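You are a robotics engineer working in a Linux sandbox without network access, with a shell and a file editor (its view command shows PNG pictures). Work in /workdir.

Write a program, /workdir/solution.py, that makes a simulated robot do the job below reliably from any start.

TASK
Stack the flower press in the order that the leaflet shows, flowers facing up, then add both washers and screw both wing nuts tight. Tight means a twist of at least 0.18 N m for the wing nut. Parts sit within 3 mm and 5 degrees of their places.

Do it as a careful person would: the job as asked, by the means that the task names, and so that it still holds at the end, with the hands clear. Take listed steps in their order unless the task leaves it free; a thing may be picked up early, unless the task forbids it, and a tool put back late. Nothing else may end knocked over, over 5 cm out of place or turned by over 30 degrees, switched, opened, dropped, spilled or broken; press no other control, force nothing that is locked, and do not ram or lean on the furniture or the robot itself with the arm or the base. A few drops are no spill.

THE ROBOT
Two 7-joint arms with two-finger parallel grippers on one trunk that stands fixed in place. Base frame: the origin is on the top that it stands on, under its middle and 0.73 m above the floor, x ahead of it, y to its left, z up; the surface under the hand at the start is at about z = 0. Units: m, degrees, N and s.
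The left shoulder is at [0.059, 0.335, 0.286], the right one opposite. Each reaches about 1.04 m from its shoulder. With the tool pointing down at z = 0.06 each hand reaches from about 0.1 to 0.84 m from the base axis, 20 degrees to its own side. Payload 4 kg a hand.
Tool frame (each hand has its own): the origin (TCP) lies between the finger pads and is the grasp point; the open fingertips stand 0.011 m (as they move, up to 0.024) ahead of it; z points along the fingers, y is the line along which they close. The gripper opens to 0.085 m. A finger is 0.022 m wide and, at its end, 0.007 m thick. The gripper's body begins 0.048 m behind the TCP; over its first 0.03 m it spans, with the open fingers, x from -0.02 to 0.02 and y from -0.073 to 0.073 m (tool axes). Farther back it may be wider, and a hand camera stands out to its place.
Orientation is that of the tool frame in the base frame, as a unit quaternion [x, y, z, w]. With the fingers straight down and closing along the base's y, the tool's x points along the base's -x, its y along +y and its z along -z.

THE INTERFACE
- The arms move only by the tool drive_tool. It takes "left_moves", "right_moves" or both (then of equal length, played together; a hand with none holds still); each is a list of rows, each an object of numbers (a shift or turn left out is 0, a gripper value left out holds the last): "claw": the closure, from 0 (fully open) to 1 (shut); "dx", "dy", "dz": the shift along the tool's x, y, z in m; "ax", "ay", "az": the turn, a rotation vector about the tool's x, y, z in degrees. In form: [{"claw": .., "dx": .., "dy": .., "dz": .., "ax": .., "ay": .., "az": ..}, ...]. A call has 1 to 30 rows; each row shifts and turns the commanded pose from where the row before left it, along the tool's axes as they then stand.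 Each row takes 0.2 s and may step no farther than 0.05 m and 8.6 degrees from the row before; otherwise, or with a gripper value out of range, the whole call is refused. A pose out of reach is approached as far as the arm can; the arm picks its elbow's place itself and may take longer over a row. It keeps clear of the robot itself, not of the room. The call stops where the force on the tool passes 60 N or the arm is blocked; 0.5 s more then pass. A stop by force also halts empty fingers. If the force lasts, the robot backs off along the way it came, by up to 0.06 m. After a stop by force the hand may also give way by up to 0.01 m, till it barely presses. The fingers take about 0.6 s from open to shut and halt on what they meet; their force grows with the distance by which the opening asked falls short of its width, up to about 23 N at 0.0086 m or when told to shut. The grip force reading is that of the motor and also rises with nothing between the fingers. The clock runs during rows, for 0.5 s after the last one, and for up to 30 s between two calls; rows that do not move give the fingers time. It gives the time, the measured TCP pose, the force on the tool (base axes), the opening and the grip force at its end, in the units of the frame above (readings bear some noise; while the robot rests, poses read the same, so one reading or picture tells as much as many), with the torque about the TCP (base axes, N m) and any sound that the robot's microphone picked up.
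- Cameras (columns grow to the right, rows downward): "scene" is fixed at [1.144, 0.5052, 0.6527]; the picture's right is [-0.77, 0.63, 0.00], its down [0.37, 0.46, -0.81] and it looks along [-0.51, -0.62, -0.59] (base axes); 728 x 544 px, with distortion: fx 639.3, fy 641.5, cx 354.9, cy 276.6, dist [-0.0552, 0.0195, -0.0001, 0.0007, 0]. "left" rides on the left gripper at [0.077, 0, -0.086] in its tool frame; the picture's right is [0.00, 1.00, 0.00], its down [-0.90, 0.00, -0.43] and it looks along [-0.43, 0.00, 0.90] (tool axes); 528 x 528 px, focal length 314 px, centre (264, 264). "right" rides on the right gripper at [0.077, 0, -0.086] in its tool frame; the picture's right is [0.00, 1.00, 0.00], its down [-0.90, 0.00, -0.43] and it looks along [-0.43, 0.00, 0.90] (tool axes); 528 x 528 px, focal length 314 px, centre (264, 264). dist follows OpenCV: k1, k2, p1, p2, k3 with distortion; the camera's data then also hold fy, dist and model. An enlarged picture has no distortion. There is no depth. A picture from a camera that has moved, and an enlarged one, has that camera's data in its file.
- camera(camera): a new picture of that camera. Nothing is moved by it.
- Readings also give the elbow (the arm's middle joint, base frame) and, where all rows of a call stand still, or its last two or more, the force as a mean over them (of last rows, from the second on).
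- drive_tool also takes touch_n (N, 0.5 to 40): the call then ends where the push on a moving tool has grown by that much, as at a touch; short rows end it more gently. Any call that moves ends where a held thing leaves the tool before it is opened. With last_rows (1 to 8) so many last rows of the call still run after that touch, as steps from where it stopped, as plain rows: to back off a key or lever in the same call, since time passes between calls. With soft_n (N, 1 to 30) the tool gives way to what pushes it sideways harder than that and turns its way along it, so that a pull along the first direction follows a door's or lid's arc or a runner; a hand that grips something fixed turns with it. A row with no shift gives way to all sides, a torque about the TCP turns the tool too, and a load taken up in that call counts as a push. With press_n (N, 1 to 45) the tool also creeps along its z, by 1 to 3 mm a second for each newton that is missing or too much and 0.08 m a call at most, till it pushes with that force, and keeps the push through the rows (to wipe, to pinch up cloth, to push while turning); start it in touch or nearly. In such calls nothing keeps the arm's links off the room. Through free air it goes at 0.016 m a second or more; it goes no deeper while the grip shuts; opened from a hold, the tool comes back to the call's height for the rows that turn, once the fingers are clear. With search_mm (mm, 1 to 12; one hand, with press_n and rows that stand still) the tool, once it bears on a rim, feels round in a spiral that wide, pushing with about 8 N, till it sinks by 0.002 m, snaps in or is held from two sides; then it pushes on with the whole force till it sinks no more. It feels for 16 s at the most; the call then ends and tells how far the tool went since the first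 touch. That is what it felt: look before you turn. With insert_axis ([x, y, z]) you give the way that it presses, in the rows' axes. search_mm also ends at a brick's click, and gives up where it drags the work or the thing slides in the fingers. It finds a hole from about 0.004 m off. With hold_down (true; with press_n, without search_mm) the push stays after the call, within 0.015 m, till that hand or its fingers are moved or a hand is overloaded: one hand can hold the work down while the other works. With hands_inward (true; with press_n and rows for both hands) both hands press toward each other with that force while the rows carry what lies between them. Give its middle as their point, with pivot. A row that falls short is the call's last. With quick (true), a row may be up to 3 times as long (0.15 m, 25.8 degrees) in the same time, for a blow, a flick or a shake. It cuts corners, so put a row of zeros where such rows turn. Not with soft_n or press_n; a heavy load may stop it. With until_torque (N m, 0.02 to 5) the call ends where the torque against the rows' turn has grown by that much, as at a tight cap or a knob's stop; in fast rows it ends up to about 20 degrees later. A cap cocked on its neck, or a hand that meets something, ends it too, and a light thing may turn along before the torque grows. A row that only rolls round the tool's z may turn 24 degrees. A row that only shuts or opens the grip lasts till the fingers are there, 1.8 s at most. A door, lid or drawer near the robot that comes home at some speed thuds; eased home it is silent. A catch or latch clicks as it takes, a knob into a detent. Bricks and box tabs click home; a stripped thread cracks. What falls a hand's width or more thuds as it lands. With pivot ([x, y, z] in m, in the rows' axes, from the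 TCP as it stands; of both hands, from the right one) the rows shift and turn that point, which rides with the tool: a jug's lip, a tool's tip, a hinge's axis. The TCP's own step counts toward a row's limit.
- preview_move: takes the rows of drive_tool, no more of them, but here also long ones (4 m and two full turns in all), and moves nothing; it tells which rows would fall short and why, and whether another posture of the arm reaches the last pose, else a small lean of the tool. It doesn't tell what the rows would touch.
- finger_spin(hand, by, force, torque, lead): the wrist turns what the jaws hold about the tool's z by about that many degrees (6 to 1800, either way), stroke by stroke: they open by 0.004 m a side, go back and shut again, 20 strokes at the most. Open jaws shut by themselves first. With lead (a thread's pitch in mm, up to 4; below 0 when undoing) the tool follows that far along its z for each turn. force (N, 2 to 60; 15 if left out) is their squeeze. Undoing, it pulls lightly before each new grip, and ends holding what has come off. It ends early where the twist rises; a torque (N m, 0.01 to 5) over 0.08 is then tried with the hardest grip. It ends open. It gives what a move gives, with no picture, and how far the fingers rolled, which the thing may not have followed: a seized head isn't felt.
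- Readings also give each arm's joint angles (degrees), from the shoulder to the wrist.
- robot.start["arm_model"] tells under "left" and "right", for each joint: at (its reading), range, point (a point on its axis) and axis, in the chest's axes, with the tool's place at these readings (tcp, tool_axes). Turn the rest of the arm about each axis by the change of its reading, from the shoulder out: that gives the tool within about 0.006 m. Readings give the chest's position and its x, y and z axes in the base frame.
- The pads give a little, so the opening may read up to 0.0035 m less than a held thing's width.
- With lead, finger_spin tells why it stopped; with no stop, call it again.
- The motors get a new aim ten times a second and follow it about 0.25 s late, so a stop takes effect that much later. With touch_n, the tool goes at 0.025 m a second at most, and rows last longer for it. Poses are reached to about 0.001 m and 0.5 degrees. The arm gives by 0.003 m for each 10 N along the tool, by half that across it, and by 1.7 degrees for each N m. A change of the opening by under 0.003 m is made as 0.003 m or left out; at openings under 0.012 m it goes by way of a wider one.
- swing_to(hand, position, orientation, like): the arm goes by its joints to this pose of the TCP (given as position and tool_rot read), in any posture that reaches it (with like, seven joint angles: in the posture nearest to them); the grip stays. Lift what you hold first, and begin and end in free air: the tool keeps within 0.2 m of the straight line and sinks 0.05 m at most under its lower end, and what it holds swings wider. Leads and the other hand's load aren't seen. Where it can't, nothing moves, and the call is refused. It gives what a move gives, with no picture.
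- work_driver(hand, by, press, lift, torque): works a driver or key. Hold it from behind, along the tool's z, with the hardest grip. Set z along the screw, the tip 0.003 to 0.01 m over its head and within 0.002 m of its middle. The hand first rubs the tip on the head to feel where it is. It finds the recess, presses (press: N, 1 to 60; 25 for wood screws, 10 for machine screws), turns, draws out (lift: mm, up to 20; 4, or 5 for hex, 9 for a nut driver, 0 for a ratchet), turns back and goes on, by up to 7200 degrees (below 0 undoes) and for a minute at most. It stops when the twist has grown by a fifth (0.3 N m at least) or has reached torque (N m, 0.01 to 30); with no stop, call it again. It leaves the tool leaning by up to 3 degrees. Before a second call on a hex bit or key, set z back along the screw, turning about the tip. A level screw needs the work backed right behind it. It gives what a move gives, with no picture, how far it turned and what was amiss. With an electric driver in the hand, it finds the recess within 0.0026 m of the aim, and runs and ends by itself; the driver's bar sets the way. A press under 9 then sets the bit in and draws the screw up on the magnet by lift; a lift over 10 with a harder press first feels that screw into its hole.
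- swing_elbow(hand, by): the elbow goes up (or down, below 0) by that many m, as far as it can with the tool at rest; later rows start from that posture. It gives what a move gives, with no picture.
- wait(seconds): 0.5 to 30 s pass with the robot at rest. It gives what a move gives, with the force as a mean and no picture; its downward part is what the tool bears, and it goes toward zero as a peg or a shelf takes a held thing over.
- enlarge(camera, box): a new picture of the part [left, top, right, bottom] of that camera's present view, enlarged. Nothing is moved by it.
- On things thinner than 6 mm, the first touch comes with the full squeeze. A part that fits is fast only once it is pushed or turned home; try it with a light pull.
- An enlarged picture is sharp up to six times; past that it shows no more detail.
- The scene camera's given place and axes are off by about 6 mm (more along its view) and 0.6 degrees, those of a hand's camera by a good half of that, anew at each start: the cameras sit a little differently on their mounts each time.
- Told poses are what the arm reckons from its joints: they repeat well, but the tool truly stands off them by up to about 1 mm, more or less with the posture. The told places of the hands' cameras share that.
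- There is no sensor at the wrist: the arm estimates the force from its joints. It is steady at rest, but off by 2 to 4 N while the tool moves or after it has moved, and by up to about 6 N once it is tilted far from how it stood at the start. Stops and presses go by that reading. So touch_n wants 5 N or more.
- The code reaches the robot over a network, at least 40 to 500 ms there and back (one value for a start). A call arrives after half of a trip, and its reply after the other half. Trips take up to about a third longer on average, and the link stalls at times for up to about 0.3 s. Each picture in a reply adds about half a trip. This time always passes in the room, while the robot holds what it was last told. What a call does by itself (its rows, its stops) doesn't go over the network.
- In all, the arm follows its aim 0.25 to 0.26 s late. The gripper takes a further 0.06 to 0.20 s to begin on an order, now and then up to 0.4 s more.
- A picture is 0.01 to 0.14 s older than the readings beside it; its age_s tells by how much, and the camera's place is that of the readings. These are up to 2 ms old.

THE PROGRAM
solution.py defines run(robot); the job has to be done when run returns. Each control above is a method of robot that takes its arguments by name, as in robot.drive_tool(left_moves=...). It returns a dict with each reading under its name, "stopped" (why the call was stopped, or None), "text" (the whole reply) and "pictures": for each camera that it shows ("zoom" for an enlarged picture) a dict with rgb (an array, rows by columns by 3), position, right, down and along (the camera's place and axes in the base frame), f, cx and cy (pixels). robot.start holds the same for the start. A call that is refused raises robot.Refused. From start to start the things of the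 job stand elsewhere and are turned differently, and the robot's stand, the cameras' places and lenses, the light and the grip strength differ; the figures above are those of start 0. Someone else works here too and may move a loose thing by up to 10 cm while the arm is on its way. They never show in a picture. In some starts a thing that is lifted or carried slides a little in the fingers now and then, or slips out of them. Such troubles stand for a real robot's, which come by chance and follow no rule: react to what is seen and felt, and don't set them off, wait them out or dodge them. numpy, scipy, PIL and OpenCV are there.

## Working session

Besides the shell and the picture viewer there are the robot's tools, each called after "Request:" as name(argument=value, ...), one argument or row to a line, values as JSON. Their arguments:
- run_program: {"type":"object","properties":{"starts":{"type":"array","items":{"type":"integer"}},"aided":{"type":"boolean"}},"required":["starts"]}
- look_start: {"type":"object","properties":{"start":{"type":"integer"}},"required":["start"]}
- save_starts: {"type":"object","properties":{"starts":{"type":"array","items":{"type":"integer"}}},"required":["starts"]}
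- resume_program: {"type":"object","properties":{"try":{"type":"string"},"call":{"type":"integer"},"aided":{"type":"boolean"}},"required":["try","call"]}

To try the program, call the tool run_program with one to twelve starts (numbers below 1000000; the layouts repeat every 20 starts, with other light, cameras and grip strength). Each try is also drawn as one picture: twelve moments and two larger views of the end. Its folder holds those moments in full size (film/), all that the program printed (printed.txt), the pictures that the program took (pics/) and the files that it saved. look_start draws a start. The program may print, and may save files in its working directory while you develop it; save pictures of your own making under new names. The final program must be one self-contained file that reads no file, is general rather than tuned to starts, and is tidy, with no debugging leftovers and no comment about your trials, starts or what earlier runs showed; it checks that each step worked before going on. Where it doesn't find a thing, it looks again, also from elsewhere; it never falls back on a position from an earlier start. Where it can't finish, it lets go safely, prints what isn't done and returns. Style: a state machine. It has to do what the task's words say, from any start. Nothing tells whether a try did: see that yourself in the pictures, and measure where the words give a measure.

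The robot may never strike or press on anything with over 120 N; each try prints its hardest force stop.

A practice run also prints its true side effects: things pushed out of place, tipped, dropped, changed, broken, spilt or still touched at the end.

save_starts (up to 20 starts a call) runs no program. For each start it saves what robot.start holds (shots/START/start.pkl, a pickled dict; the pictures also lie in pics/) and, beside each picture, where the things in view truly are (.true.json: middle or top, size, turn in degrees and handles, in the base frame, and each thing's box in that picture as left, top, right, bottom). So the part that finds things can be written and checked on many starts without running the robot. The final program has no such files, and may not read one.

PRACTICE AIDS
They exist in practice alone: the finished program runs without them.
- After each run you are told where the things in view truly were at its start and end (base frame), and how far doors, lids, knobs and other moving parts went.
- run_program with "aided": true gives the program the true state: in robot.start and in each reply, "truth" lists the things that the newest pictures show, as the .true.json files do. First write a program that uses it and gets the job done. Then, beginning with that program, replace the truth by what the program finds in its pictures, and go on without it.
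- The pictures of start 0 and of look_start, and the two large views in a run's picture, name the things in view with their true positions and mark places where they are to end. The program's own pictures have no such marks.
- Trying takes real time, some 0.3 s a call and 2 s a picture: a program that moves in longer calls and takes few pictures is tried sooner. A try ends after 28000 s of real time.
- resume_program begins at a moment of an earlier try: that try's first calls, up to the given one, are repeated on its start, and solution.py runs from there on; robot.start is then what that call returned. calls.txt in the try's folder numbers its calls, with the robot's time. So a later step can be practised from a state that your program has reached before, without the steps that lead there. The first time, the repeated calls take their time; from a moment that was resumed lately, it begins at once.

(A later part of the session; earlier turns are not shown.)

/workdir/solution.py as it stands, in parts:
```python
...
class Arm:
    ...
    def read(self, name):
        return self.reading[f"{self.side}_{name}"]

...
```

Request:
run_program(
  starts=[4021,4026,4012,4033,4014,4015,4016,4017,4018,4019,4025,4029],
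)

```text
start 4021: the program ran to its end; ended at 1009 s after 608 calls; force stops 0; side effects: none; picture: runs/065_start4021/film.png
truly, at the start (base frame, m): press base middle [0.548, 0.053, 0.041], turned 135.0 degrees; cardboard spacer middle [0.829, -0.048, 0.017], turned 133.0 degrees; fern blotter middle [0.387, 0.274, 0.016], turned 136.0 degrees; cardboard spacer middle [0.327, 0.214, 0.017], turned 134.0 degrees; poppy blotter middle [0.769, -0.108, 0.016], turned 133.0 degrees; cardboard spacer middle [0.709, -0.168, 0.017], turned 136.0 degrees; marigold blotter middle [0.267, 0.154, 0.016], turned 134.0 degrees; cardboard spacer middle [0.447, 0.334, 0.017], turned 133.0 degrees; lavender blotter middle [0.649, -0.228, 0.016], turned 136.0 degrees; cardboard spacer middle [0.638, 0.143, 0.017], turned 134.0 degrees; press lid middle [0.46, -0.015, 0.021], turned 134.0 degrees; washer middle [0.686, 0.0, 0.016], turned 135.0 degrees; washer middle [0.495, 0.191, 0.016], turned 135.0 degrees; wing nut middle [0.579, -0.119, 0.015], turned 120.0 degrees; wing nut middle [0.432, 0.098, 0.015], turned 96.0 degrees; blue project board middle [0.548, 0.053, 0.008], turned 135.0 degrees
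truly, at the end (base frame, m): press base middle [0.547, 0.052, 0.041], turned 135.0 degrees; cardboard spacer middle [0.547, 0.053, 0.05], turned 135.0 degrees; fern blotter middle [0.546, 0.053, 0.027], turned 135.0 degrees; cardboard spacer middle [0.546, 0.052, 0.03], turned 135.0 degrees; poppy blotter middle [0.547, 0.053, 0.034], turned 135.0 degrees; cardboard spacer middle [0.547, 0.052, 0.037], turned 135.0 degrees; marigold blotter middle [0.547, 0.051, 0.04], turned 135.0 degrees; cardboard spacer middle [0.547, 0.052, 0.043], turned 134.0 degrees; lavender blotter middle [0.546, 0.053, 0.046], turned 135.0 degrees; cardboard spacer middle [0.547, 0.051, 0.024], turned 135.0 degrees; press lid middle [0.547, 0.053, 0.058], turned 135.0 degrees; washer middle [0.5, 0.099, 0.064], turned 130.0 degrees; washer middle [0.594, 0.005, 0.064], turned 159.0 degrees; wing nut middle [0.593, 0.005, 0.074], turned 63.0 degrees; wing nut middle [0.5, 0.099, 0.074], turned 137.0 degrees
The press is stacked and both wing nuts are tight.

start 4026: the program ran to its end; ended at 1146 s after 747 calls; force stops 0; side effects: none; picture: runs/065_start4026/film.png
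truly, at the start (base frame, m): press base middle [0.442, 0.018, 0.041], turned 135.0 degrees; cardboard spacer middle [0.723, -0.083, 0.017], turned 133.0 degrees; fern blotter middle [0.281, 0.239, 0.016], turned 136.0 degrees; cardboard spacer middle [0.221, 0.178, 0.017], turned 134.0 degrees; poppy blotter middle [0.663, -0.143, 0.016], turned 133.0 degrees; cardboard spacer middle [0.603, -0.203, 0.017], turned 136.0 degrees; marigold blotter middle [0.161, 0.118, 0.016], turned 134.0 degrees; cardboard spacer middle [0.341, 0.299, 0.017], turned 133.0 degrees; lavender blotter middle [0.543, -0.264, 0.016], turned 136.0 degrees; cardboard spacer middle [0.532, 0.108, 0.017], turned 134.0 degrees; press lid middle [0.352, -0.073, 0.021], turned 135.0 degrees; washer middle [0.58, -0.035, 0.016], turned 135.0 degrees; washer middle [0.389, 0.155, 0.016], turned 135.0 degrees; wing nut middle [0.477, -0.093, 0.015], turned -88.0 degrees; wing nut middle [0.241, 0.003, 0.015], turned 173.0 degrees; flower press leaflet middle [0.245, -0.201, 0.133], turned 140.0 degrees
truly, at the end (base frame, m): press base middle [0.443, 0.018, 0.041], turned 135.0 degrees; cardboard spacer middle [0.443, 0.017, 0.049], turned 135.0 degrees; fern blotter middle [0.443, 0.018, 0.027], turned 135.0 degrees; cardboard spacer middle [0.443, 0.018, 0.03], turned 136.0 degrees; poppy blotter middle [0.442, 0.018, 0.033], turned 135.0 degrees; cardboard spacer middle [0.444, 0.017, 0.037], turned 136.0 degrees; marigold blotter middle [0.444, 0.017, 0.04], turned 136.0 degrees; cardboard spacer middle [0.443, 0.018, 0.043], turned 135.0 degrees; lavender blotter middle [0.443, 0.017, 0.046], turned 135.0 degrees; cardboard spacer middle [0.443, 0.017, 0.024], turned 135.0 degrees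; press lid middle [0.443, 0.017, 0.057], turned 135.0 degrees; washer middle [0.396, 0.063, 0.064], turned 68.0 degrees; washer middle [0.49, -0.029, 0.064], turned 130.0 degrees; wing nut middle [0.49, -0.029, 0.074], turned -68.0 degrees; wing nut middle [0.396, 0.064, 0.074], turned -89.0 degrees; yellow t-shirt middle [0.648, -0.479, 0.033], its own corners (two of the hem, then the upper outer ends) [[0.603, -0.501, 0.001], [0.652, -0.458, 0.001], [0.696, -0.407, 0.001], [0.63, -0.552, 0.001]], the middle of its top edge [0.676, -0.447, 0.04], 18% lying open
Setback: the lid slipped out of the fingers.
The press is stacked and both wing nuts are tight.

start 4012: the program ran to its end; ended at 1312 s after 791 calls; force stops 0; side effects: none; picture: runs/065_start4012/film.png
truly, at the start (base frame, m): press base middle [0.477, 0.053, 0.041], turned 135.0 degrees; cardboard spacer middle [0.758, -0.048, 0.017], turned 133.0 degrees; fern blotter middle [0.316, 0.274, 0.016], turned 136.0 degrees; cardboard spacer middle [0.256, 0.214, 0.017], turned 134.0 degrees; poppy blotter middle [0.698, -0.108, 0.016], turned 133.0 degrees; cardboard spacer middle [0.638, -0.168, 0.017], turned 136.0 degrees; marigold blotter middle [0.196, 0.154, 0.016], turned 134.0 degrees; cardboard spacer middle [0.377, 0.334, 0.017], turned 133.0 degrees; lavender blotter middle [0.578, -0.228, 0.016], turned 136.0 degrees; cardboard spacer middle [0.567, 0.143, 0.017], turned 134.0 degrees; press lid middle [0.387, -0.037, 0.021], turned 135.0 degrees; washer middle [0.615, 0.0, 0.016], turned 135.0 degrees; washer middle [0.424, 0.191, 0.016], turned 135.0 degrees; wing nut middle [0.442, -0.014, 0.015], turned 87.0 degrees; wing nut middle [0.315, 0.091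, 0.015], turned -142.0 degrees; flower press leaflet middle [0.303, -0.188, 0.133], turned 138.0 degrees
truly, at the end (base frame, m): press base middle [0.478, 0.053, 0.041], turned 135.0 degrees; cardboard spacer middle [0.477, 0.053, 0.049], turned 135.0 degrees; fern blotter middle [0.478, 0.052, 0.027], turned 135.0 degrees; cardboard spacer middle [0.477, 0.052, 0.03], turned 135.0 degrees; poppy blotter middle [0.479, 0.053, 0.033], turned 135.0 degrees; cardboard spacer middle [0.477, 0.053, 0.037], turned 135.0 degrees; marigold blotter middle [0.478, 0.053, 0.04], turned 135.0 degrees; cardboard spacer middle [0.478, 0.053, 0.043], turned 135.0 degrees; lavender blotter middle [0.478, 0.053, 0.046], turned 135.0 degrees; cardboard spacer middle [0.478, 0.053, 0.024], turned 135.0 degrees; press lid middle [0.477, 0.053, 0.057], turned 135.0 degrees; washer middle [0.431, 0.1, 0.064], turned 125.0 degrees; washer middle [0.524, 0.006, 0.064], turned 159.0 degrees; wing nut middle [0.524, 0.007, 0.074], turned 29.0 degrees; wing nut middle [0.431, 0.1, 0.074], turned 172.0 degrees
The press is stacked and both wing nuts are tight.

start 4033: the program ran to its end; ended at 3091 s after 724 calls; force stops 0; side effects: none; picture: runs/065_start4033/film.png
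truly, at the start (base frame, m): press base middle [0.442, -0.053, 0.041], turned 135.0 degrees; cardboard spacer middle [0.723, -0.154, 0.017], turned 133.0 degrees; fern blotter middle [0.281, 0.168, 0.016], turned 136.0 degrees; cardboard spacer middle [0.221, 0.108, 0.017], turned 134.0 degrees; poppy blotter middle [0.663, -0.214, 0.016], turned 133.0 degrees; cardboard spacer middle [0.603, -0.274, 0.017], turned 136.0 degrees; marigold blotter middle [0.161, 0.048, 0.016], turned 134.0 degrees; cardboard spacer middle [0.341, 0.228, 0.017], turned 133.0 degrees; lavender blotter middle [0.543, -0.334, 0.016], turned 136.0 degrees; cardboard spacer middle [0.532, 0.037, 0.017], turned 134.0 degrees; press lid middle [0.352, -0.143, 0.021], turned 135.0 degrees; washer middle [0.58, -0.106, 0.016], turned 135.0 degrees; washer middle [0.389, 0.085, 0.016], turned 135.0 degrees; wing nut middle [0.383, -0.08, 0.015], turned -35.0 degrees; wing nut middle [0.327, 0.055, 0.015], turned 16.0 degrees; flower press leaflet middle [0.274, -0.279, 0.133], turned 137.0 degrees
truly, at the end (base frame, m): press base middle [0.442, -0.054, 0.041], turned 135.0 degrees; cardboard spacer middle [0.723, -0.154, 0.017], turned 133.0 degrees; fern blotter middle [0.442, -0.053, 0.027], turned 135.0 degrees; cardboard spacer middle [0.442, -0.054, 0.03], turned 135.0 degrees; poppy blotter middle [0.442, -0.054, 0.034], turned 135.0 degrees; cardboard spacer middle [0.443, -0.054, 0.037], turned 134.0 degrees; marigold blotter middle [0.458, -0.47, 0.001], turned 57.0 degrees; cardboard spacer middle [0.341, 0.228, 0.017], turned 133.0 degrees; lavender blotter middle [0.543, -0.334, 0.016], turned 136.0 degrees; cardboard spacer middle [0.443, -0.054, 0.024], turned 135.0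 degrees; press lid middle [0.207, 0.112, 0.021], turned -47.0 degrees; washer middle [0.58, -0.106, 0.016], turned 135.0 degrees; washer middle [0.389, 0.085, 0.016], turned 135.0 degrees; wing nut middle [0.383, -0.08, 0.015], turned -35.0 degrees; wing nut middle [0.327, 0.055, 0.015], turned 16.0 degrees; yellow t-shirt middle [0.648, -0.55, 0.033], its own corners (two of the hem, then the upper outer ends) [[0.603, -0.572, 0.001], [0.652, -0.529, 0.001], [0.696, -0.478, 0.001], [0.63, -0.623, 0.001]], the middle of its top edge [0.676, -0.517, 0.04], 18% lying open
Setback: the marigold slipped out of the fingers.
Setback: no marigold is in sight.
Setback: no marigold is in sight.
Setback: the lid slipped out of the fingers.
Setback: no marigold is in sight.
Setback: no marigold is in sight.
Setback: the marigold is not where it was seen.
Setback: no marigold is in sight.
Setback: no marigold is in sight.
Setback: no clear way for the right arm.
Setback: no marigold is in sight.
Setback: no clear way for the right arm.
Setback: no clear way for the right arm.
Setback: no marigold is in sight.
Setback: no marigold is in sight.
Setback: the marigold is not where it was seen.
Setback: no marigold is in sight.
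Setback: no marigold is in sight.
Not done: add marigold, add spacer, add lavender, add lid, add washer, add washer, tighten nut 1, tighten nut 2

start 4014: the program ran to its end; ended at 1137 s after 711 calls; force stops 0; side effects: none; picture: runs/065_start4014/film.png
truly, at the start (base frame, m): press base middle [0.477, -0.018, 0.041], turned 135.0 degrees; cardboard spacer middle [0.758, -0.119, 0.017], turned 133.0 degrees; fern blotter middle [0.316, 0.203, 0.016], turned 136.0 degrees; cardboard spacer middle [0.256, 0.143, 0.017], turned 134.0 degrees; poppy blotter middle [0.698, -0.179, 0.016], turned 133.0 degrees; cardboard spacer middle [0.638, -0.239, 0.017], turned 136.0 degrees; marigold blotter middle [0.196, 0.083, 0.016], turned 134.0 degrees; cardboard spacer middle [0.377, 0.263, 0.017], turned 133.0 degrees; lavender blotter middle [0.578, -0.299, 0.016], turned 136.0 degrees; cardboard spacer middle [0.567, 0.072, 0.017], turned 134.0 degrees; press lid middle [0.387, -0.108, 0.021], turned 135.0 degrees; washer middle [0.615, -0.071, 0.016], turned 135.0 degrees; washer middle [0.424, 0.12, 0.016], turned 135.0 degrees; wing nut middle [0.554, -0.102, 0.015], turned -99.0 degrees; wing nut middle [0.298, 0.0, 0.015], turned 134.0 degrees; blue project board middle [0.477, -0.018, 0.008], turned 135.0 degrees
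truly, at the end (base frame, m): press base middle [0.477, -0.017, 0.041], turned 135.0 degrees; cardboard spacer middle [0.476, -0.017, 0.049], turned 135.0 degrees; fern blotter middle [0.477, -0.018, 0.027], turned 135.0 degrees; cardboard spacer middle [0.477, -0.018, 0.03], turned 135.0 degrees; poppy blotter middle [0.477, -0.016, 0.034], turned 135.0 degrees; cardboard spacer middle [0.477, -0.018, 0.037], turned 135.0 degrees; marigold blotter middle [0.477, -0.017, 0.04], turned 135.0 degrees; cardboard spacer middle [0.478, -0.017, 0.043], turned 135.0 degrees; lavender blotter middle [0.477, -0.016, 0.046], turned 135.0 degrees; cardboard spacer middle [0.477, -0.016, 0.024], turned 135.0 degrees; press lid middle [0.476, -0.016, 0.057], turned 135.0 degrees; washer middle [0.523, -0.064, 0.064], turned 130.0 degrees; washer middle [0.43, 0.029, 0.064], turned 126.0 degrees; wing nut middle [0.523, -0.064, 0.074], turned -150.0 degrees; wing nut middle [0.43, 0.03, 0.074], turned 5.0 degrees
Setback: the poppy did not go over the bolts.
The press is stacked and both wing nuts are tight.

start 4015: the program ran to its end; ended at 1150 s after 740 calls; force stops 0; side effects: none; picture: runs/065_start4015/film.png
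truly, at the start (base frame, m): press base middle [0.513, 0.088, 0.041], turned 135.0 degrees; cardboard spacer middle [0.794, -0.013, 0.017], turned 133.0 degrees; fern blotter middle [0.352, 0.309, 0.016], turned 136.0 degrees; cardboard spacer middle [0.292, 0.249, 0.017], turned 134.0 degrees; poppy blotter middle [0.734, -0.073, 0.016], turned 133.0 degrees; cardboard spacer middle [0.673, -0.133, 0.017], turned 136.0 degrees; marigold blotter middle [0.232, 0.189, 0.016], turned 134.0 degrees; cardboard spacer middle [0.412, 0.369, 0.017], turned 133.0 degrees; lavender blotter middle [0.613, -0.193, 0.016], turned 136.0 degrees; cardboard spacer middle [0.603, 0.178, 0.017], turned 134.0 degrees; press lid middle [0.422, -0.002, 0.021], turned 135.0 degrees; washer middle [0.651, 0.035, 0.016], turned 135.0 degrees; washer middle [0.46, 0.226, 0.016], turned 135.0 degrees; wing nut middle [0.546, -0.072, 0.015], turned 59.0 degrees; wing nut middle [0.341, 0.093, 0.015], turned 133.0 degrees; yellow t-shirt middle [0.719, -0.409, 0.033], its own corners (two of the hem, then the upper outer ends) [[0.673, -0.431, 0.001], [0.723, -0.388, 0.001], [0.766, -0.336, 0.001], [0.7, -0.481, 0.001]], the middle of its top edge [0.747, -0.376, 0.04], 18% lying open
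truly, at the end (base frame, m): press base middle [0.512, 0.09, 0.041], turned 135.0 degrees; cardboard spacer middle [0.513, 0.091, 0.049], turned 135.0 degrees; fern blotter middle [0.513, 0.09, 0.027], turned 135.0 degrees; cardboard spacer middle [0.512, 0.09, 0.03], turned 135.0 degrees; poppy blotter middle [0.513, 0.091, 0.034], turned 135.0 degrees; cardboard spacer middle [0.512, 0.091, 0.037], turned 135.0 degrees; marigold blotter middle [0.512, 0.091, 0.04], turned 135.0 degrees; cardboard spacer middle [0.512, 0.091, 0.043], turned 135.0 degrees; lavender blotter middle [0.513, 0.091, 0.046], turned 135.0 degrees; cardboard spacer middle [0.512, 0.091, 0.024], turned 135.0 degrees; press lid middle [0.512, 0.09, 0.057], turned 135.0 degrees; washer middle [0.466, 0.136, 0.064], turned 121.0 degrees; washer middle [0.559, 0.044, 0.064], turned 110.0 degrees; wing nut middle [0.559, 0.043, 0.074], turned 110.0 degrees; wing nut middle [0.465, 0.137, 0.074], turned 3.0 degrees
The press is stacked and both wing nuts are tight.

start 4016: the program ran to its end; ended at 1385 s after 667 calls; force stops 0; side effects: none; picture: runs/065_start4016/film.png
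truly, at the start (base frame, m): press base middle [0.407, 0.053, 0.041], turned 135.0 degrees; cardboard spacer middle [0.688, -0.048, 0.017], turned 133.0 degrees; fern blotter middle [0.246, 0.274, 0.016], turned 136.0 degrees; cardboard spacer middle [0.186, 0.214, 0.017], turned 134.0 degrees; poppy blotter middle [0.628, -0.108, 0.016], turned 133.0 degrees; cardboard spacer middle [0.569, -0.17, 0.017], turned 136.0 degrees; marigold blotter middle [0.126, 0.154, 0.016], turned 134.0 degrees; cardboard spacer middle [0.306, 0.334, 0.017], turned 133.0 degrees; lavender blotter middle [0.507, -0.228, 0.016], turned 136.0 degrees; cardboard spacer middle [0.497, 0.143, 0.017], turned 134.0 degrees; press lid middle [0.551, -0.019, 0.02], turned -127.0 degrees; washer middle [0.354, 0.191, 0.016], turned 135.0 degrees; wing nut middle [0.391, -0.025, 0.015], turned 169.0 degrees; wing nut middle [0.403, 0.132, 0.015], turned -41.0 degrees; blue project board middle [0.407, 0.053, 0.008], turned 135.0 degrees; flower press leaflet middle [0.264, -0.212, 0.133], turned 135.0 degrees
truly, at the end (base frame, m): press base middle [0.406, 0.052, 0.041], turned 135.0 degrees; cardboard spacer middle [0.406, 0.052, 0.043], turned 135.0 degrees; fern blotter middle [0.406, 0.051, 0.027], turned 135.0 degrees; cardboard spacer middle [0.406, 0.052, 0.03], turned 135.0 degrees; poppy blotter middle [0.406, 0.052, 0.034], turned 135.0 degrees; cardboard spacer middle [0.406, 0.052, 0.037], turned 135.0 degrees; marigold blotter middle [0.405, 0.052, 0.04], turned 135.0 degrees; cardboard spacer middle [0.407, 0.052, 0.049], turned 134.0 degrees; lavender blotter middle [0.406, 0.052, 0.046], turned 135.0 degrees; cardboard spacer middle [0.406, 0.052, 0.024], turned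 135.0 degrees; press lid middle [0.407, 0.051, 0.057], turned 135.0 degrees; washer middle [0.36, 0.099, 0.064], turned 132.0 degrees; washer middle [0.453, 0.005, 0.064], turned 137.0 degrees; wing nut middle [0.36, 0.099, 0.074], turned -175.0 degrees; wing nut middle [0.453, 0.005, 0.074], turned -46.0 degrees; yellow t-shirt middle [0.613, -0.444, 0.033], its own corners (two of the hem, then the upper outer ends) [[0.567, -0.466, 0.001], [0.617, -0.423, 0.001], [0.66, -0.372, 0.001], [0.594, -0.517, 0.001]], the middle of its top edge [0.641, -0.411, 0.04], 18% lying open
The press is stacked and both wing nuts are tight.

start 4017: the program ran to its end; ended at 1285 s after 765 calls; force stops 0; side effects: none; picture: runs/065_start4017/film.png
truly, at the start (base frame, m): press base middle [0.461, 0.025, 0.041], turned -66.0 degrees; cardboard spacer middle [0.723, -0.083, 0.017], turned 133.0 degrees; fern blotter middle [0.281, 0.239, 0.016], turned 136.0 degrees; cardboard spacer middle [0.221, 0.179, 0.017], turned 134.0 degrees; poppy blotter middle [0.663, -0.143, 0.016], turned 133.0 degrees; cardboard spacer middle [0.603, -0.203, 0.017], turned 136.0 degrees; marigold blotter middle [0.161, 0.118, 0.016], turned 134.0 degrees; cardboard spacer middle [0.341, 0.299, 0.017], turned 133.0 degrees; lavender blotter middle [0.543, -0.263, 0.016], turned 136.0 degrees; cardboard spacer middle [0.532, 0.108, 0.017], turned 134.0 degrees; press lid middle [0.386, -0.072, 0.021], turned -58.0 degrees; washer middle [0.58, -0.035, 0.016], turned 135.0 degrees; washer middle [0.389, 0.156, 0.016], turned 135.0 degrees; wing nut middle [0.598, 0.009, 0.015], turned -12.0 degrees; wing nut middle [0.25, -0.014, 0.015], turned -43.0 degrees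; flower press leaflet middle [0.232, -0.164, 0.133], turned 134.0 degrees
truly, at the end (base frame, m): press base middle [0.459, 0.025, 0.041], turned -66.0 degrees; cardboard spacer middle [0.46, 0.025, 0.049], turned 114.0 degrees; fern blotter middle [0.459, 0.025, 0.027], turned 114.0 degrees; cardboard spacer middle [0.459, 0.025, 0.03], turned 114.0 degrees; poppy blotter middle [0.46, 0.025, 0.033], turned 114.0 degrees; cardboard spacer middle [0.459, 0.024, 0.037], turned 114.0 degrees; marigold blotter middle [0.459, 0.024, 0.04], turned 114.0 degrees; cardboard spacer middle [0.459, 0.024, 0.043], turned 114.0 degrees; lavender blotter middle [0.46, 0.025, 0.046], turned 114.0 degrees; cardboard spacer middle [0.458, 0.025, 0.024], turned 115.0 degrees; press lid middle [0.46, 0.025, 0.057], turned 114.0 degrees; washer middle [0.432, 0.085, 0.064], turned 131.0 degrees; washer middle [0.487, -0.035, 0.064], turned 135.0 degrees; wing nut middle [0.486, -0.035, 0.074], turned -108.0 degrees; wing nut middle [0.432, 0.085, 0.074], turned -124.0 degrees
The press is stacked and both wing nuts are tight.

start 4018: the program ran to its end; ended at 1113 s after 619 calls; force stops 0; side effects: none; picture: runs/065_start4018/film.png
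truly, at the start (base frame, m): press base middle [0.511, -0.064, 0.041], turned 46.0 degrees; cardboard spacer middle [0.758, -0.119, 0.017], turned 133.0 degrees; fern blotter middle [0.316, 0.203, 0.016], turned 136.0 degrees; cardboard spacer middle [0.256, 0.143, 0.017], turned 134.0 degrees; poppy blotter middle [0.698, -0.179, 0.016], turned 133.0 degrees; cardboard spacer middle [0.638, -0.239, 0.017], turned 136.0 degrees; marigold blotter middle [0.196, 0.083, 0.016], turned 134.0 degrees; cardboard spacer middle [0.377, 0.263, 0.017], turned 133.0 degrees; lavender blotter middle [0.578, -0.299, 0.016], turned 136.0 degrees; cardboard spacer middle [0.567, 0.072, 0.017], turned 134.0 degrees; press lid middle [0.556, -0.264, 0.024], turned -49.0 degrees; washer middle [0.615, -0.071, 0.016], turned 135.0 degrees; washer middle [0.424, 0.12, 0.016], turned 135.0 degrees; wing nut middle [0.462, -0.184, 0.015], turned -62.0 degrees; wing nut middle [0.445, 0.053, 0.015], turned -10.0 degrees; flower press leaflet middle [0.218, -0.167, 0.133], turned 134.0 degrees
truly, at the end (base frame, m): press base middle [0.511, -0.064, 0.041], turned 46.0 degrees; cardboard spacer middle [0.511, -0.065, 0.05], turned 46.0 degrees; fern blotter middle [0.512, -0.064, 0.027], turned -134.0 degrees; cardboard spacer middle [0.512, -0.064, 0.03], turned 46.0 degrees; poppy blotter middle [0.511, -0.065, 0.034], turned -134.0 degrees; cardboard spacer middle [0.512, -0.064, 0.037], turned -134.0 degrees; marigold blotter middle [0.512, -0.064, 0.04], turned -134.0 degrees; cardboard spacer middle [0.51, -0.064, 0.043], turned 46.0 degrees; lavender blotter middle [0.512, -0.065, 0.046], turned -134.0 degrees; cardboard spacer middle [0.51, -0.065, 0.024], turned 46.0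 degrees; press lid middle [0.511, -0.064, 0.058], turned -134.0 degrees; washer middle [0.466, -0.111, 0.064], turned 166.0 degrees; washer middle [0.558, -0.017, 0.064], turned 137.0 degrees; wing nut middle [0.557, -0.017, 0.074], turned -137.0 degrees; wing nut middle [0.466, -0.112, 0.074], turned -34.0 degrees
The press is stacked and both wing nuts are tight.

start 4019: the program ran to its end; ended at 1179 s after 706 calls; force stops 0; side effects: none; picture: runs/065_start4019/film.png
truly, at the start (base frame, m): press base middle [0.407, -0.018, 0.041], turned 135.0 degrees; cardboard spacer middle [0.688, -0.118, 0.017], turned 133.0 degrees; fern blotter middle [0.246, 0.203, 0.016], turned 136.0 degrees; cardboard spacer middle [0.186, 0.143, 0.017], turned 134.0 degrees; poppy blotter middle [0.628, -0.179, 0.016], turned 133.0 degrees; cardboard spacer middle [0.567, -0.239, 0.017], turned 136.0 degrees; marigold blotter middle [0.126, 0.083, 0.016], turned 134.0 degrees; cardboard spacer middle [0.306, 0.263, 0.017], turned 133.0 degrees; lavender blotter middle [0.507, -0.299, 0.016], turned 136.0 degrees; cardboard spacer middle [0.497, 0.072, 0.017], turned 134.0 degrees; press lid middle [0.329, -0.08, 0.021], turned -32.0 degrees; washer middle [0.544, -0.071, 0.016], turned 135.0 degrees; washer middle [0.354, 0.12, 0.016], turned 135.0 degrees; wing nut middle [0.462, -0.183, 0.015], turned 168.0 degrees; wing nut middle [0.407, 0.189, 0.015], turned 16.0 degrees; blue project board middle [0.407, -0.018, 0.008], turned 135.0 degrees
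truly, at the end (base frame, m): press base middle [0.405, -0.017, 0.041], turned 132.0 degrees; cardboard spacer middle [0.405, -0.018, 0.049], turned 133.0 degrees; fern blotter middle [0.405, -0.017, 0.027], turned 133.0 degrees; cardboard spacer middle [0.405, -0.018, 0.037], turned 133.0 degrees; poppy blotter middle [0.406, -0.018, 0.033], turned 133.0 degrees; cardboard spacer middle [0.405, -0.018, 0.03], turned 133.0 degrees; marigold blotter middle [0.405, -0.018, 0.04], turned 133.0 degrees; cardboard spacer middle [0.406, -0.018, 0.043], turned 133.0 degrees; lavender blotter middle [0.406, -0.018, 0.046], turned 133.0 degrees; cardboard spacer middle [0.406, -0.018, 0.024], turned 133.0 degrees; press lid middle [0.406, -0.017, 0.057], turned 133.0 degrees; washer middle [0.361, 0.031, 0.064], turned 127.0 degrees; washer middle [0.451, -0.066, 0.064], turned 110.0 degrees; wing nut middle [0.45, -0.066, 0.074], turned -150.0 degrees; wing nut middle [0.361, 0.031, 0.074], turned -98.0 degrees; yellow t-shirt middle [0.613, -0.515, 0.033], its own corners (two of the hem, then the upper outer ends) [[0.568, -0.537, 0.001], [0.617, -0.493, 0.001], [0.66, -0.442, 0.001], [0.595, -0.587, 0.001]], the middle of its top edge [0.641, -0.482, 0.04], 18% lying open
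Setback: it found no way there; nothing moved.
The press is stacked and both wing nuts are tight.

start 4025: the program ran to its end; ended at 1690 s after 973 calls; force stops 0; side effects: none; picture: runs/065_start4025/film.png
truly, at the start (base frame, m): press base middle [0.485, -0.034, 0.041], turned -3.0 degrees; cardboard spacer middle [0.758, -0.119, 0.017], turned 133.0 degrees; fern blotter middle [0.316, 0.203, 0.016], turned 136.0 degrees; cardboard spacer middle [0.256, 0.143, 0.017], turned 134.0 degrees; poppy blotter middle [0.698, -0.179, 0.016], turned 133.0 degrees; cardboard spacer middle [0.638, -0.239, 0.017], turned 136.0 degrees; marigold blotter middle [0.196, 0.083, 0.016], turned 134.0 degrees; cardboard spacer middle [0.377, 0.263, 0.017], turned 133.0 degrees; lavender blotter middle [0.578, -0.299, 0.016], turned 136.0 degrees; cardboard spacer middle [0.567, 0.072, 0.017], turned 134.0 degrees; press lid middle [0.387, -0.108, 0.021], turned 135.0 degrees; washer middle [0.615, -0.071, 0.016], turned 135.0 degrees; washer middle [0.424, 0.12, 0.016], turned 135.0 degrees; wing nut middle [0.581, -0.101, 0.015], turned -123.0 degrees; wing nut middle [0.468, 0.175, 0.015], turned 20.0 degrees; blue project board middle [0.477, -0.018, 0.008], turned 135.0 degrees
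truly, at the end (base frame, m): press base middle [0.484, -0.039, 0.041], turned -3.0 degrees; cardboard spacer middle [0.483, -0.04, 0.049], turned 177.0 degrees; fern blotter middle [0.483, -0.039, 0.027], turned 177.0 degrees; cardboard spacer middle [0.483, -0.04, 0.043], turned -3.0 degrees; poppy blotter middle [0.483, -0.04, 0.033], turned 177.0 degrees; cardboard spacer middle [0.483, -0.039, 0.037], turned 177.0 degrees; marigold blotter middle [0.483, -0.04, 0.04], turned 177.0 degrees; cardboard spacer middle [0.483, -0.039, 0.03], turned 177.0 degrees; lavender blotter middle [0.483, -0.04, 0.046], turned 177.0 degrees; cardboard spacer middle [0.484, -0.039, 0.024], turned 177.0 degrees; press lid middle [0.483, -0.04, 0.057], turned 177.0 degrees; washer middle [0.418, -0.036, 0.064], turned 131.0 degrees; washer middle [0.55, -0.043, 0.064], turned 138.0 degrees; wing nut middle [0.55, -0.043, 0.074], turned 114.0 degrees; wing nut middle [0.418, -0.036, 0.074], turned 52.0 degrees; flower press leaflet middle [0.35, -0.301, 0.133], turned 132.0 degrees
Setback: the spacer slipped out of the fingers.
Setback: the lid slipped out of the fingers.
Setback: the fingers met something beside the nut.
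Setback: the fingers met something beside the nut.
Setback: the fingers met something beside the nut.
Setback: the fingers met something beside the nut.
The press is stacked and both wing nuts are tight.

start 4029: the program ran to its end; ended at 1213 s after 705 calls; force stops 0; side effects: none; picture: runs/065_start4029/film.png
truly, at the start (base frame, m): press base middle [0.522, 0.049, 0.041], turned -23.0 degrees; cardboard spacer middle [0.794, -0.013, 0.017], turned 133.0 degrees; fern blotter middle [0.352, 0.309, 0.016], turned 136.0 degrees; cardboard spacer middle [0.292, 0.249, 0.017], turned 134.0 degrees; poppy blotter middle [0.734, -0.073, 0.016], turned 133.0 degrees; cardboard spacer middle [0.673, -0.133, 0.017], turned 136.0 degrees; marigold blotter middle [0.232, 0.189, 0.016], turned 134.0 degrees; cardboard spacer middle [0.412, 0.369, 0.017], turned 133.0 degrees; lavender blotter middle [0.613, -0.193, 0.016], turned 136.0 degrees; cardboard spacer middle [0.603, 0.178, 0.017], turned 134.0 degrees; press lid middle [0.422, -0.002, 0.021], turned 135.0 degrees; washer middle [0.651, 0.035, 0.016], turned 135.0 degrees; washer middle [0.46, 0.226, 0.016], turned 135.0 degrees; wing nut middle [0.518, -0.066, 0.015], turned 128.0 degrees; wing nut middle [0.439, 0.178, 0.015], turned 106.0 degrees; flower press leaflet middle [0.319, -0.133, 0.133], turned 133.0 degrees
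truly, at the end (base frame, m): press base middle [0.522, 0.051, 0.041], turned -23.0 degrees; cardboard spacer middle [0.522, 0.051, 0.049], turned 157.0 degrees; fern blotter middle [0.521, 0.051, 0.027], turned 157.0 degrees; cardboard spacer middle [0.521, 0.051, 0.03], turned 157.0 degrees; poppy blotter middle [0.522, 0.051, 0.033], turned 157.0 degrees; cardboard spacer middle [0.522, 0.051, 0.037], turned 157.0 degrees; marigold blotter middle [0.522, 0.051, 0.04], turned 157.0 degrees; cardboard spacer middle [0.522, 0.051, 0.043], turned 157.0 degrees; lavender blotter middle [0.522, 0.051, 0.046], turned 157.0 degrees; cardboard spacer middle [0.522, 0.051, 0.024], turned 156.0 degrees; press lid middle [0.523, 0.051, 0.057], turned 157.0 degrees; washer middle [0.462, 0.077, 0.064], turned 134.0 degrees; washer middle [0.583, 0.025, 0.064], turned 130.0 degrees; wing nut middle [0.582, 0.025, 0.074], turned -124.0 degrees; wing nut middle [0.461, 0.077, 0.074], turned -118.0 degrees
Setback: the press is not in sight.
The press is stacked and both wing nuts are tight.
```

```bash
cd /workdir && cmp solution.py final_v5.py && echo same && python3 /tmp/lint.py; wc -l solution.py; python3 -c "import ast;ast.parse(open('solution.py').read());print('parses')"; grep -nE "open\(|imwrite|imread|pickle|np\.load|np\.save|truth" solution.py | head; ls runs | tail -14
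```

```text
same
unused globals ['run']
unread attrs []
unknown attrs {'PITCH'}
default never overridden wriggle radius
default never overridden wriggle push
2629 solution.py
parses
1218:    def rows_open(*openings):
1273:            rows = [{**rows[0], **self.rows_open(opening)[0]}, *rows[1:], *(3 - len(rows)) * [{}]]
1328:        self.play(self.rows_open(0.0))
1344:        self.play(rows + self.rows_open(opening))
2020:        arm.play(arm.rows_open(0.03))
2024:        arm.play(arm.rows_open(PLATE_OPENING))
2297:        arm.play(arm.rows_open(0.034, 0.030, 0.026, 0.022, 0.018))
2299:        arm.play(arm.rows_open(0.0))
2300:        arm.play(arm.rows_open(0.017))
2340:        rows = arm.rows_relax() + arm.rows_open(NUT_OPENING)
063_start4011
064_start4006
065_start4012
065_start4014
065_start4015
065_start4016
065_start4017
065_start4018
065_start4019
065_start4021
065_start4025
065_start4026
065_start4029
065_start4033
```

View /workdir/runs/065_start4029/film.png

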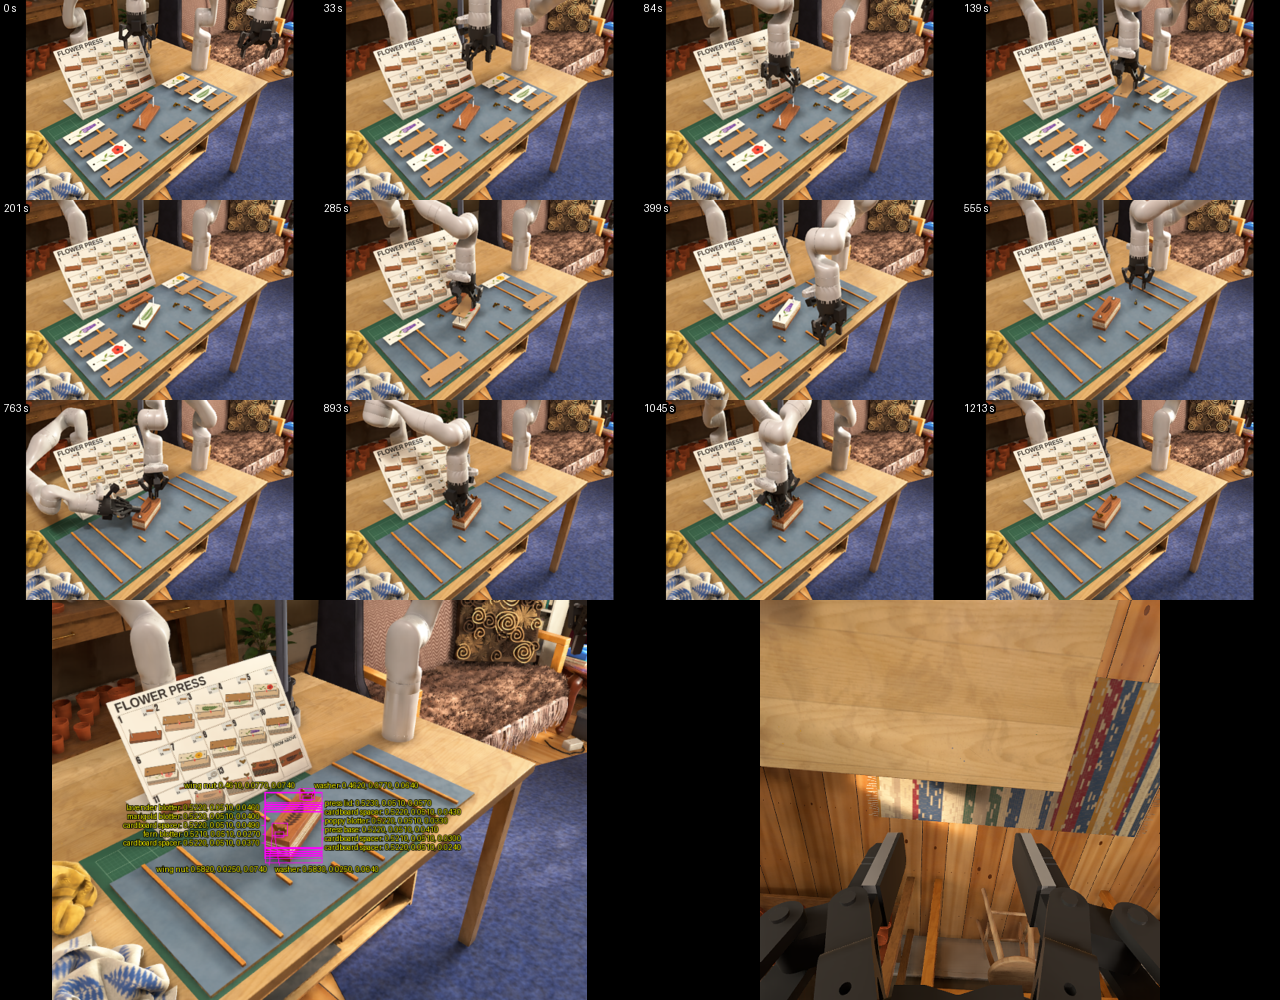

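```bash
cd /workdir && grep -n "PITCH" solution.py; for d in runs/065_start*; do echo "$d: $(tail -n 1 $d/printed.txt | cut -c1-160)"; done
```

```text
43:THREAD_PITCH = 0.001
444:    PITCH = 0.0015
448:        patch = Patch(view, board, BOARD_SIZE, self.PITCH)
452:        self.distance = cv2.distanceTransform(1 - taken, cv2.DIST_L2, 5) * self.PITCH
456:        cells = apply(invert(self.board), points)[..., 1::-1] / self.PITCH + np.array(self.distance.shape) // 2
2396:        free_turn = min(360 * (height - LOW_HEIGHT) / THREAD_PITCH, FREE_TURN - self.turned)
runs/065_start4012: The press is stacked and both wing nuts are tight.
runs/065_start4014: The press is stacked and both wing nuts are tight.
runs/065_start4015: The press is stacked and both wing nuts are tight.
runs/065_start4016: The press is stacked and both wing nuts are tight.
runs/065_start4017: The press is stacked and both wing nuts are tight.
runs/065_start4018: The press is stacked and both wing nuts are tight.
runs/065_start4019: The press is stacked and both wing nuts are tight.
runs/065_start4021: The press is stacked and both wing nuts are tight.
runs/065_start4025: The press is stacked and both wing nuts are tight.
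runs/065_start4026: The press is stacked and both wing nuts are tight.
runs/065_start4029: The press is stacked and both wing nuts are tight.
runs/065_start4033: Not done: add marigold, add spacer, add lavender, add lid, add washer, add washer, tighten nut 1, tighten nut 2
```

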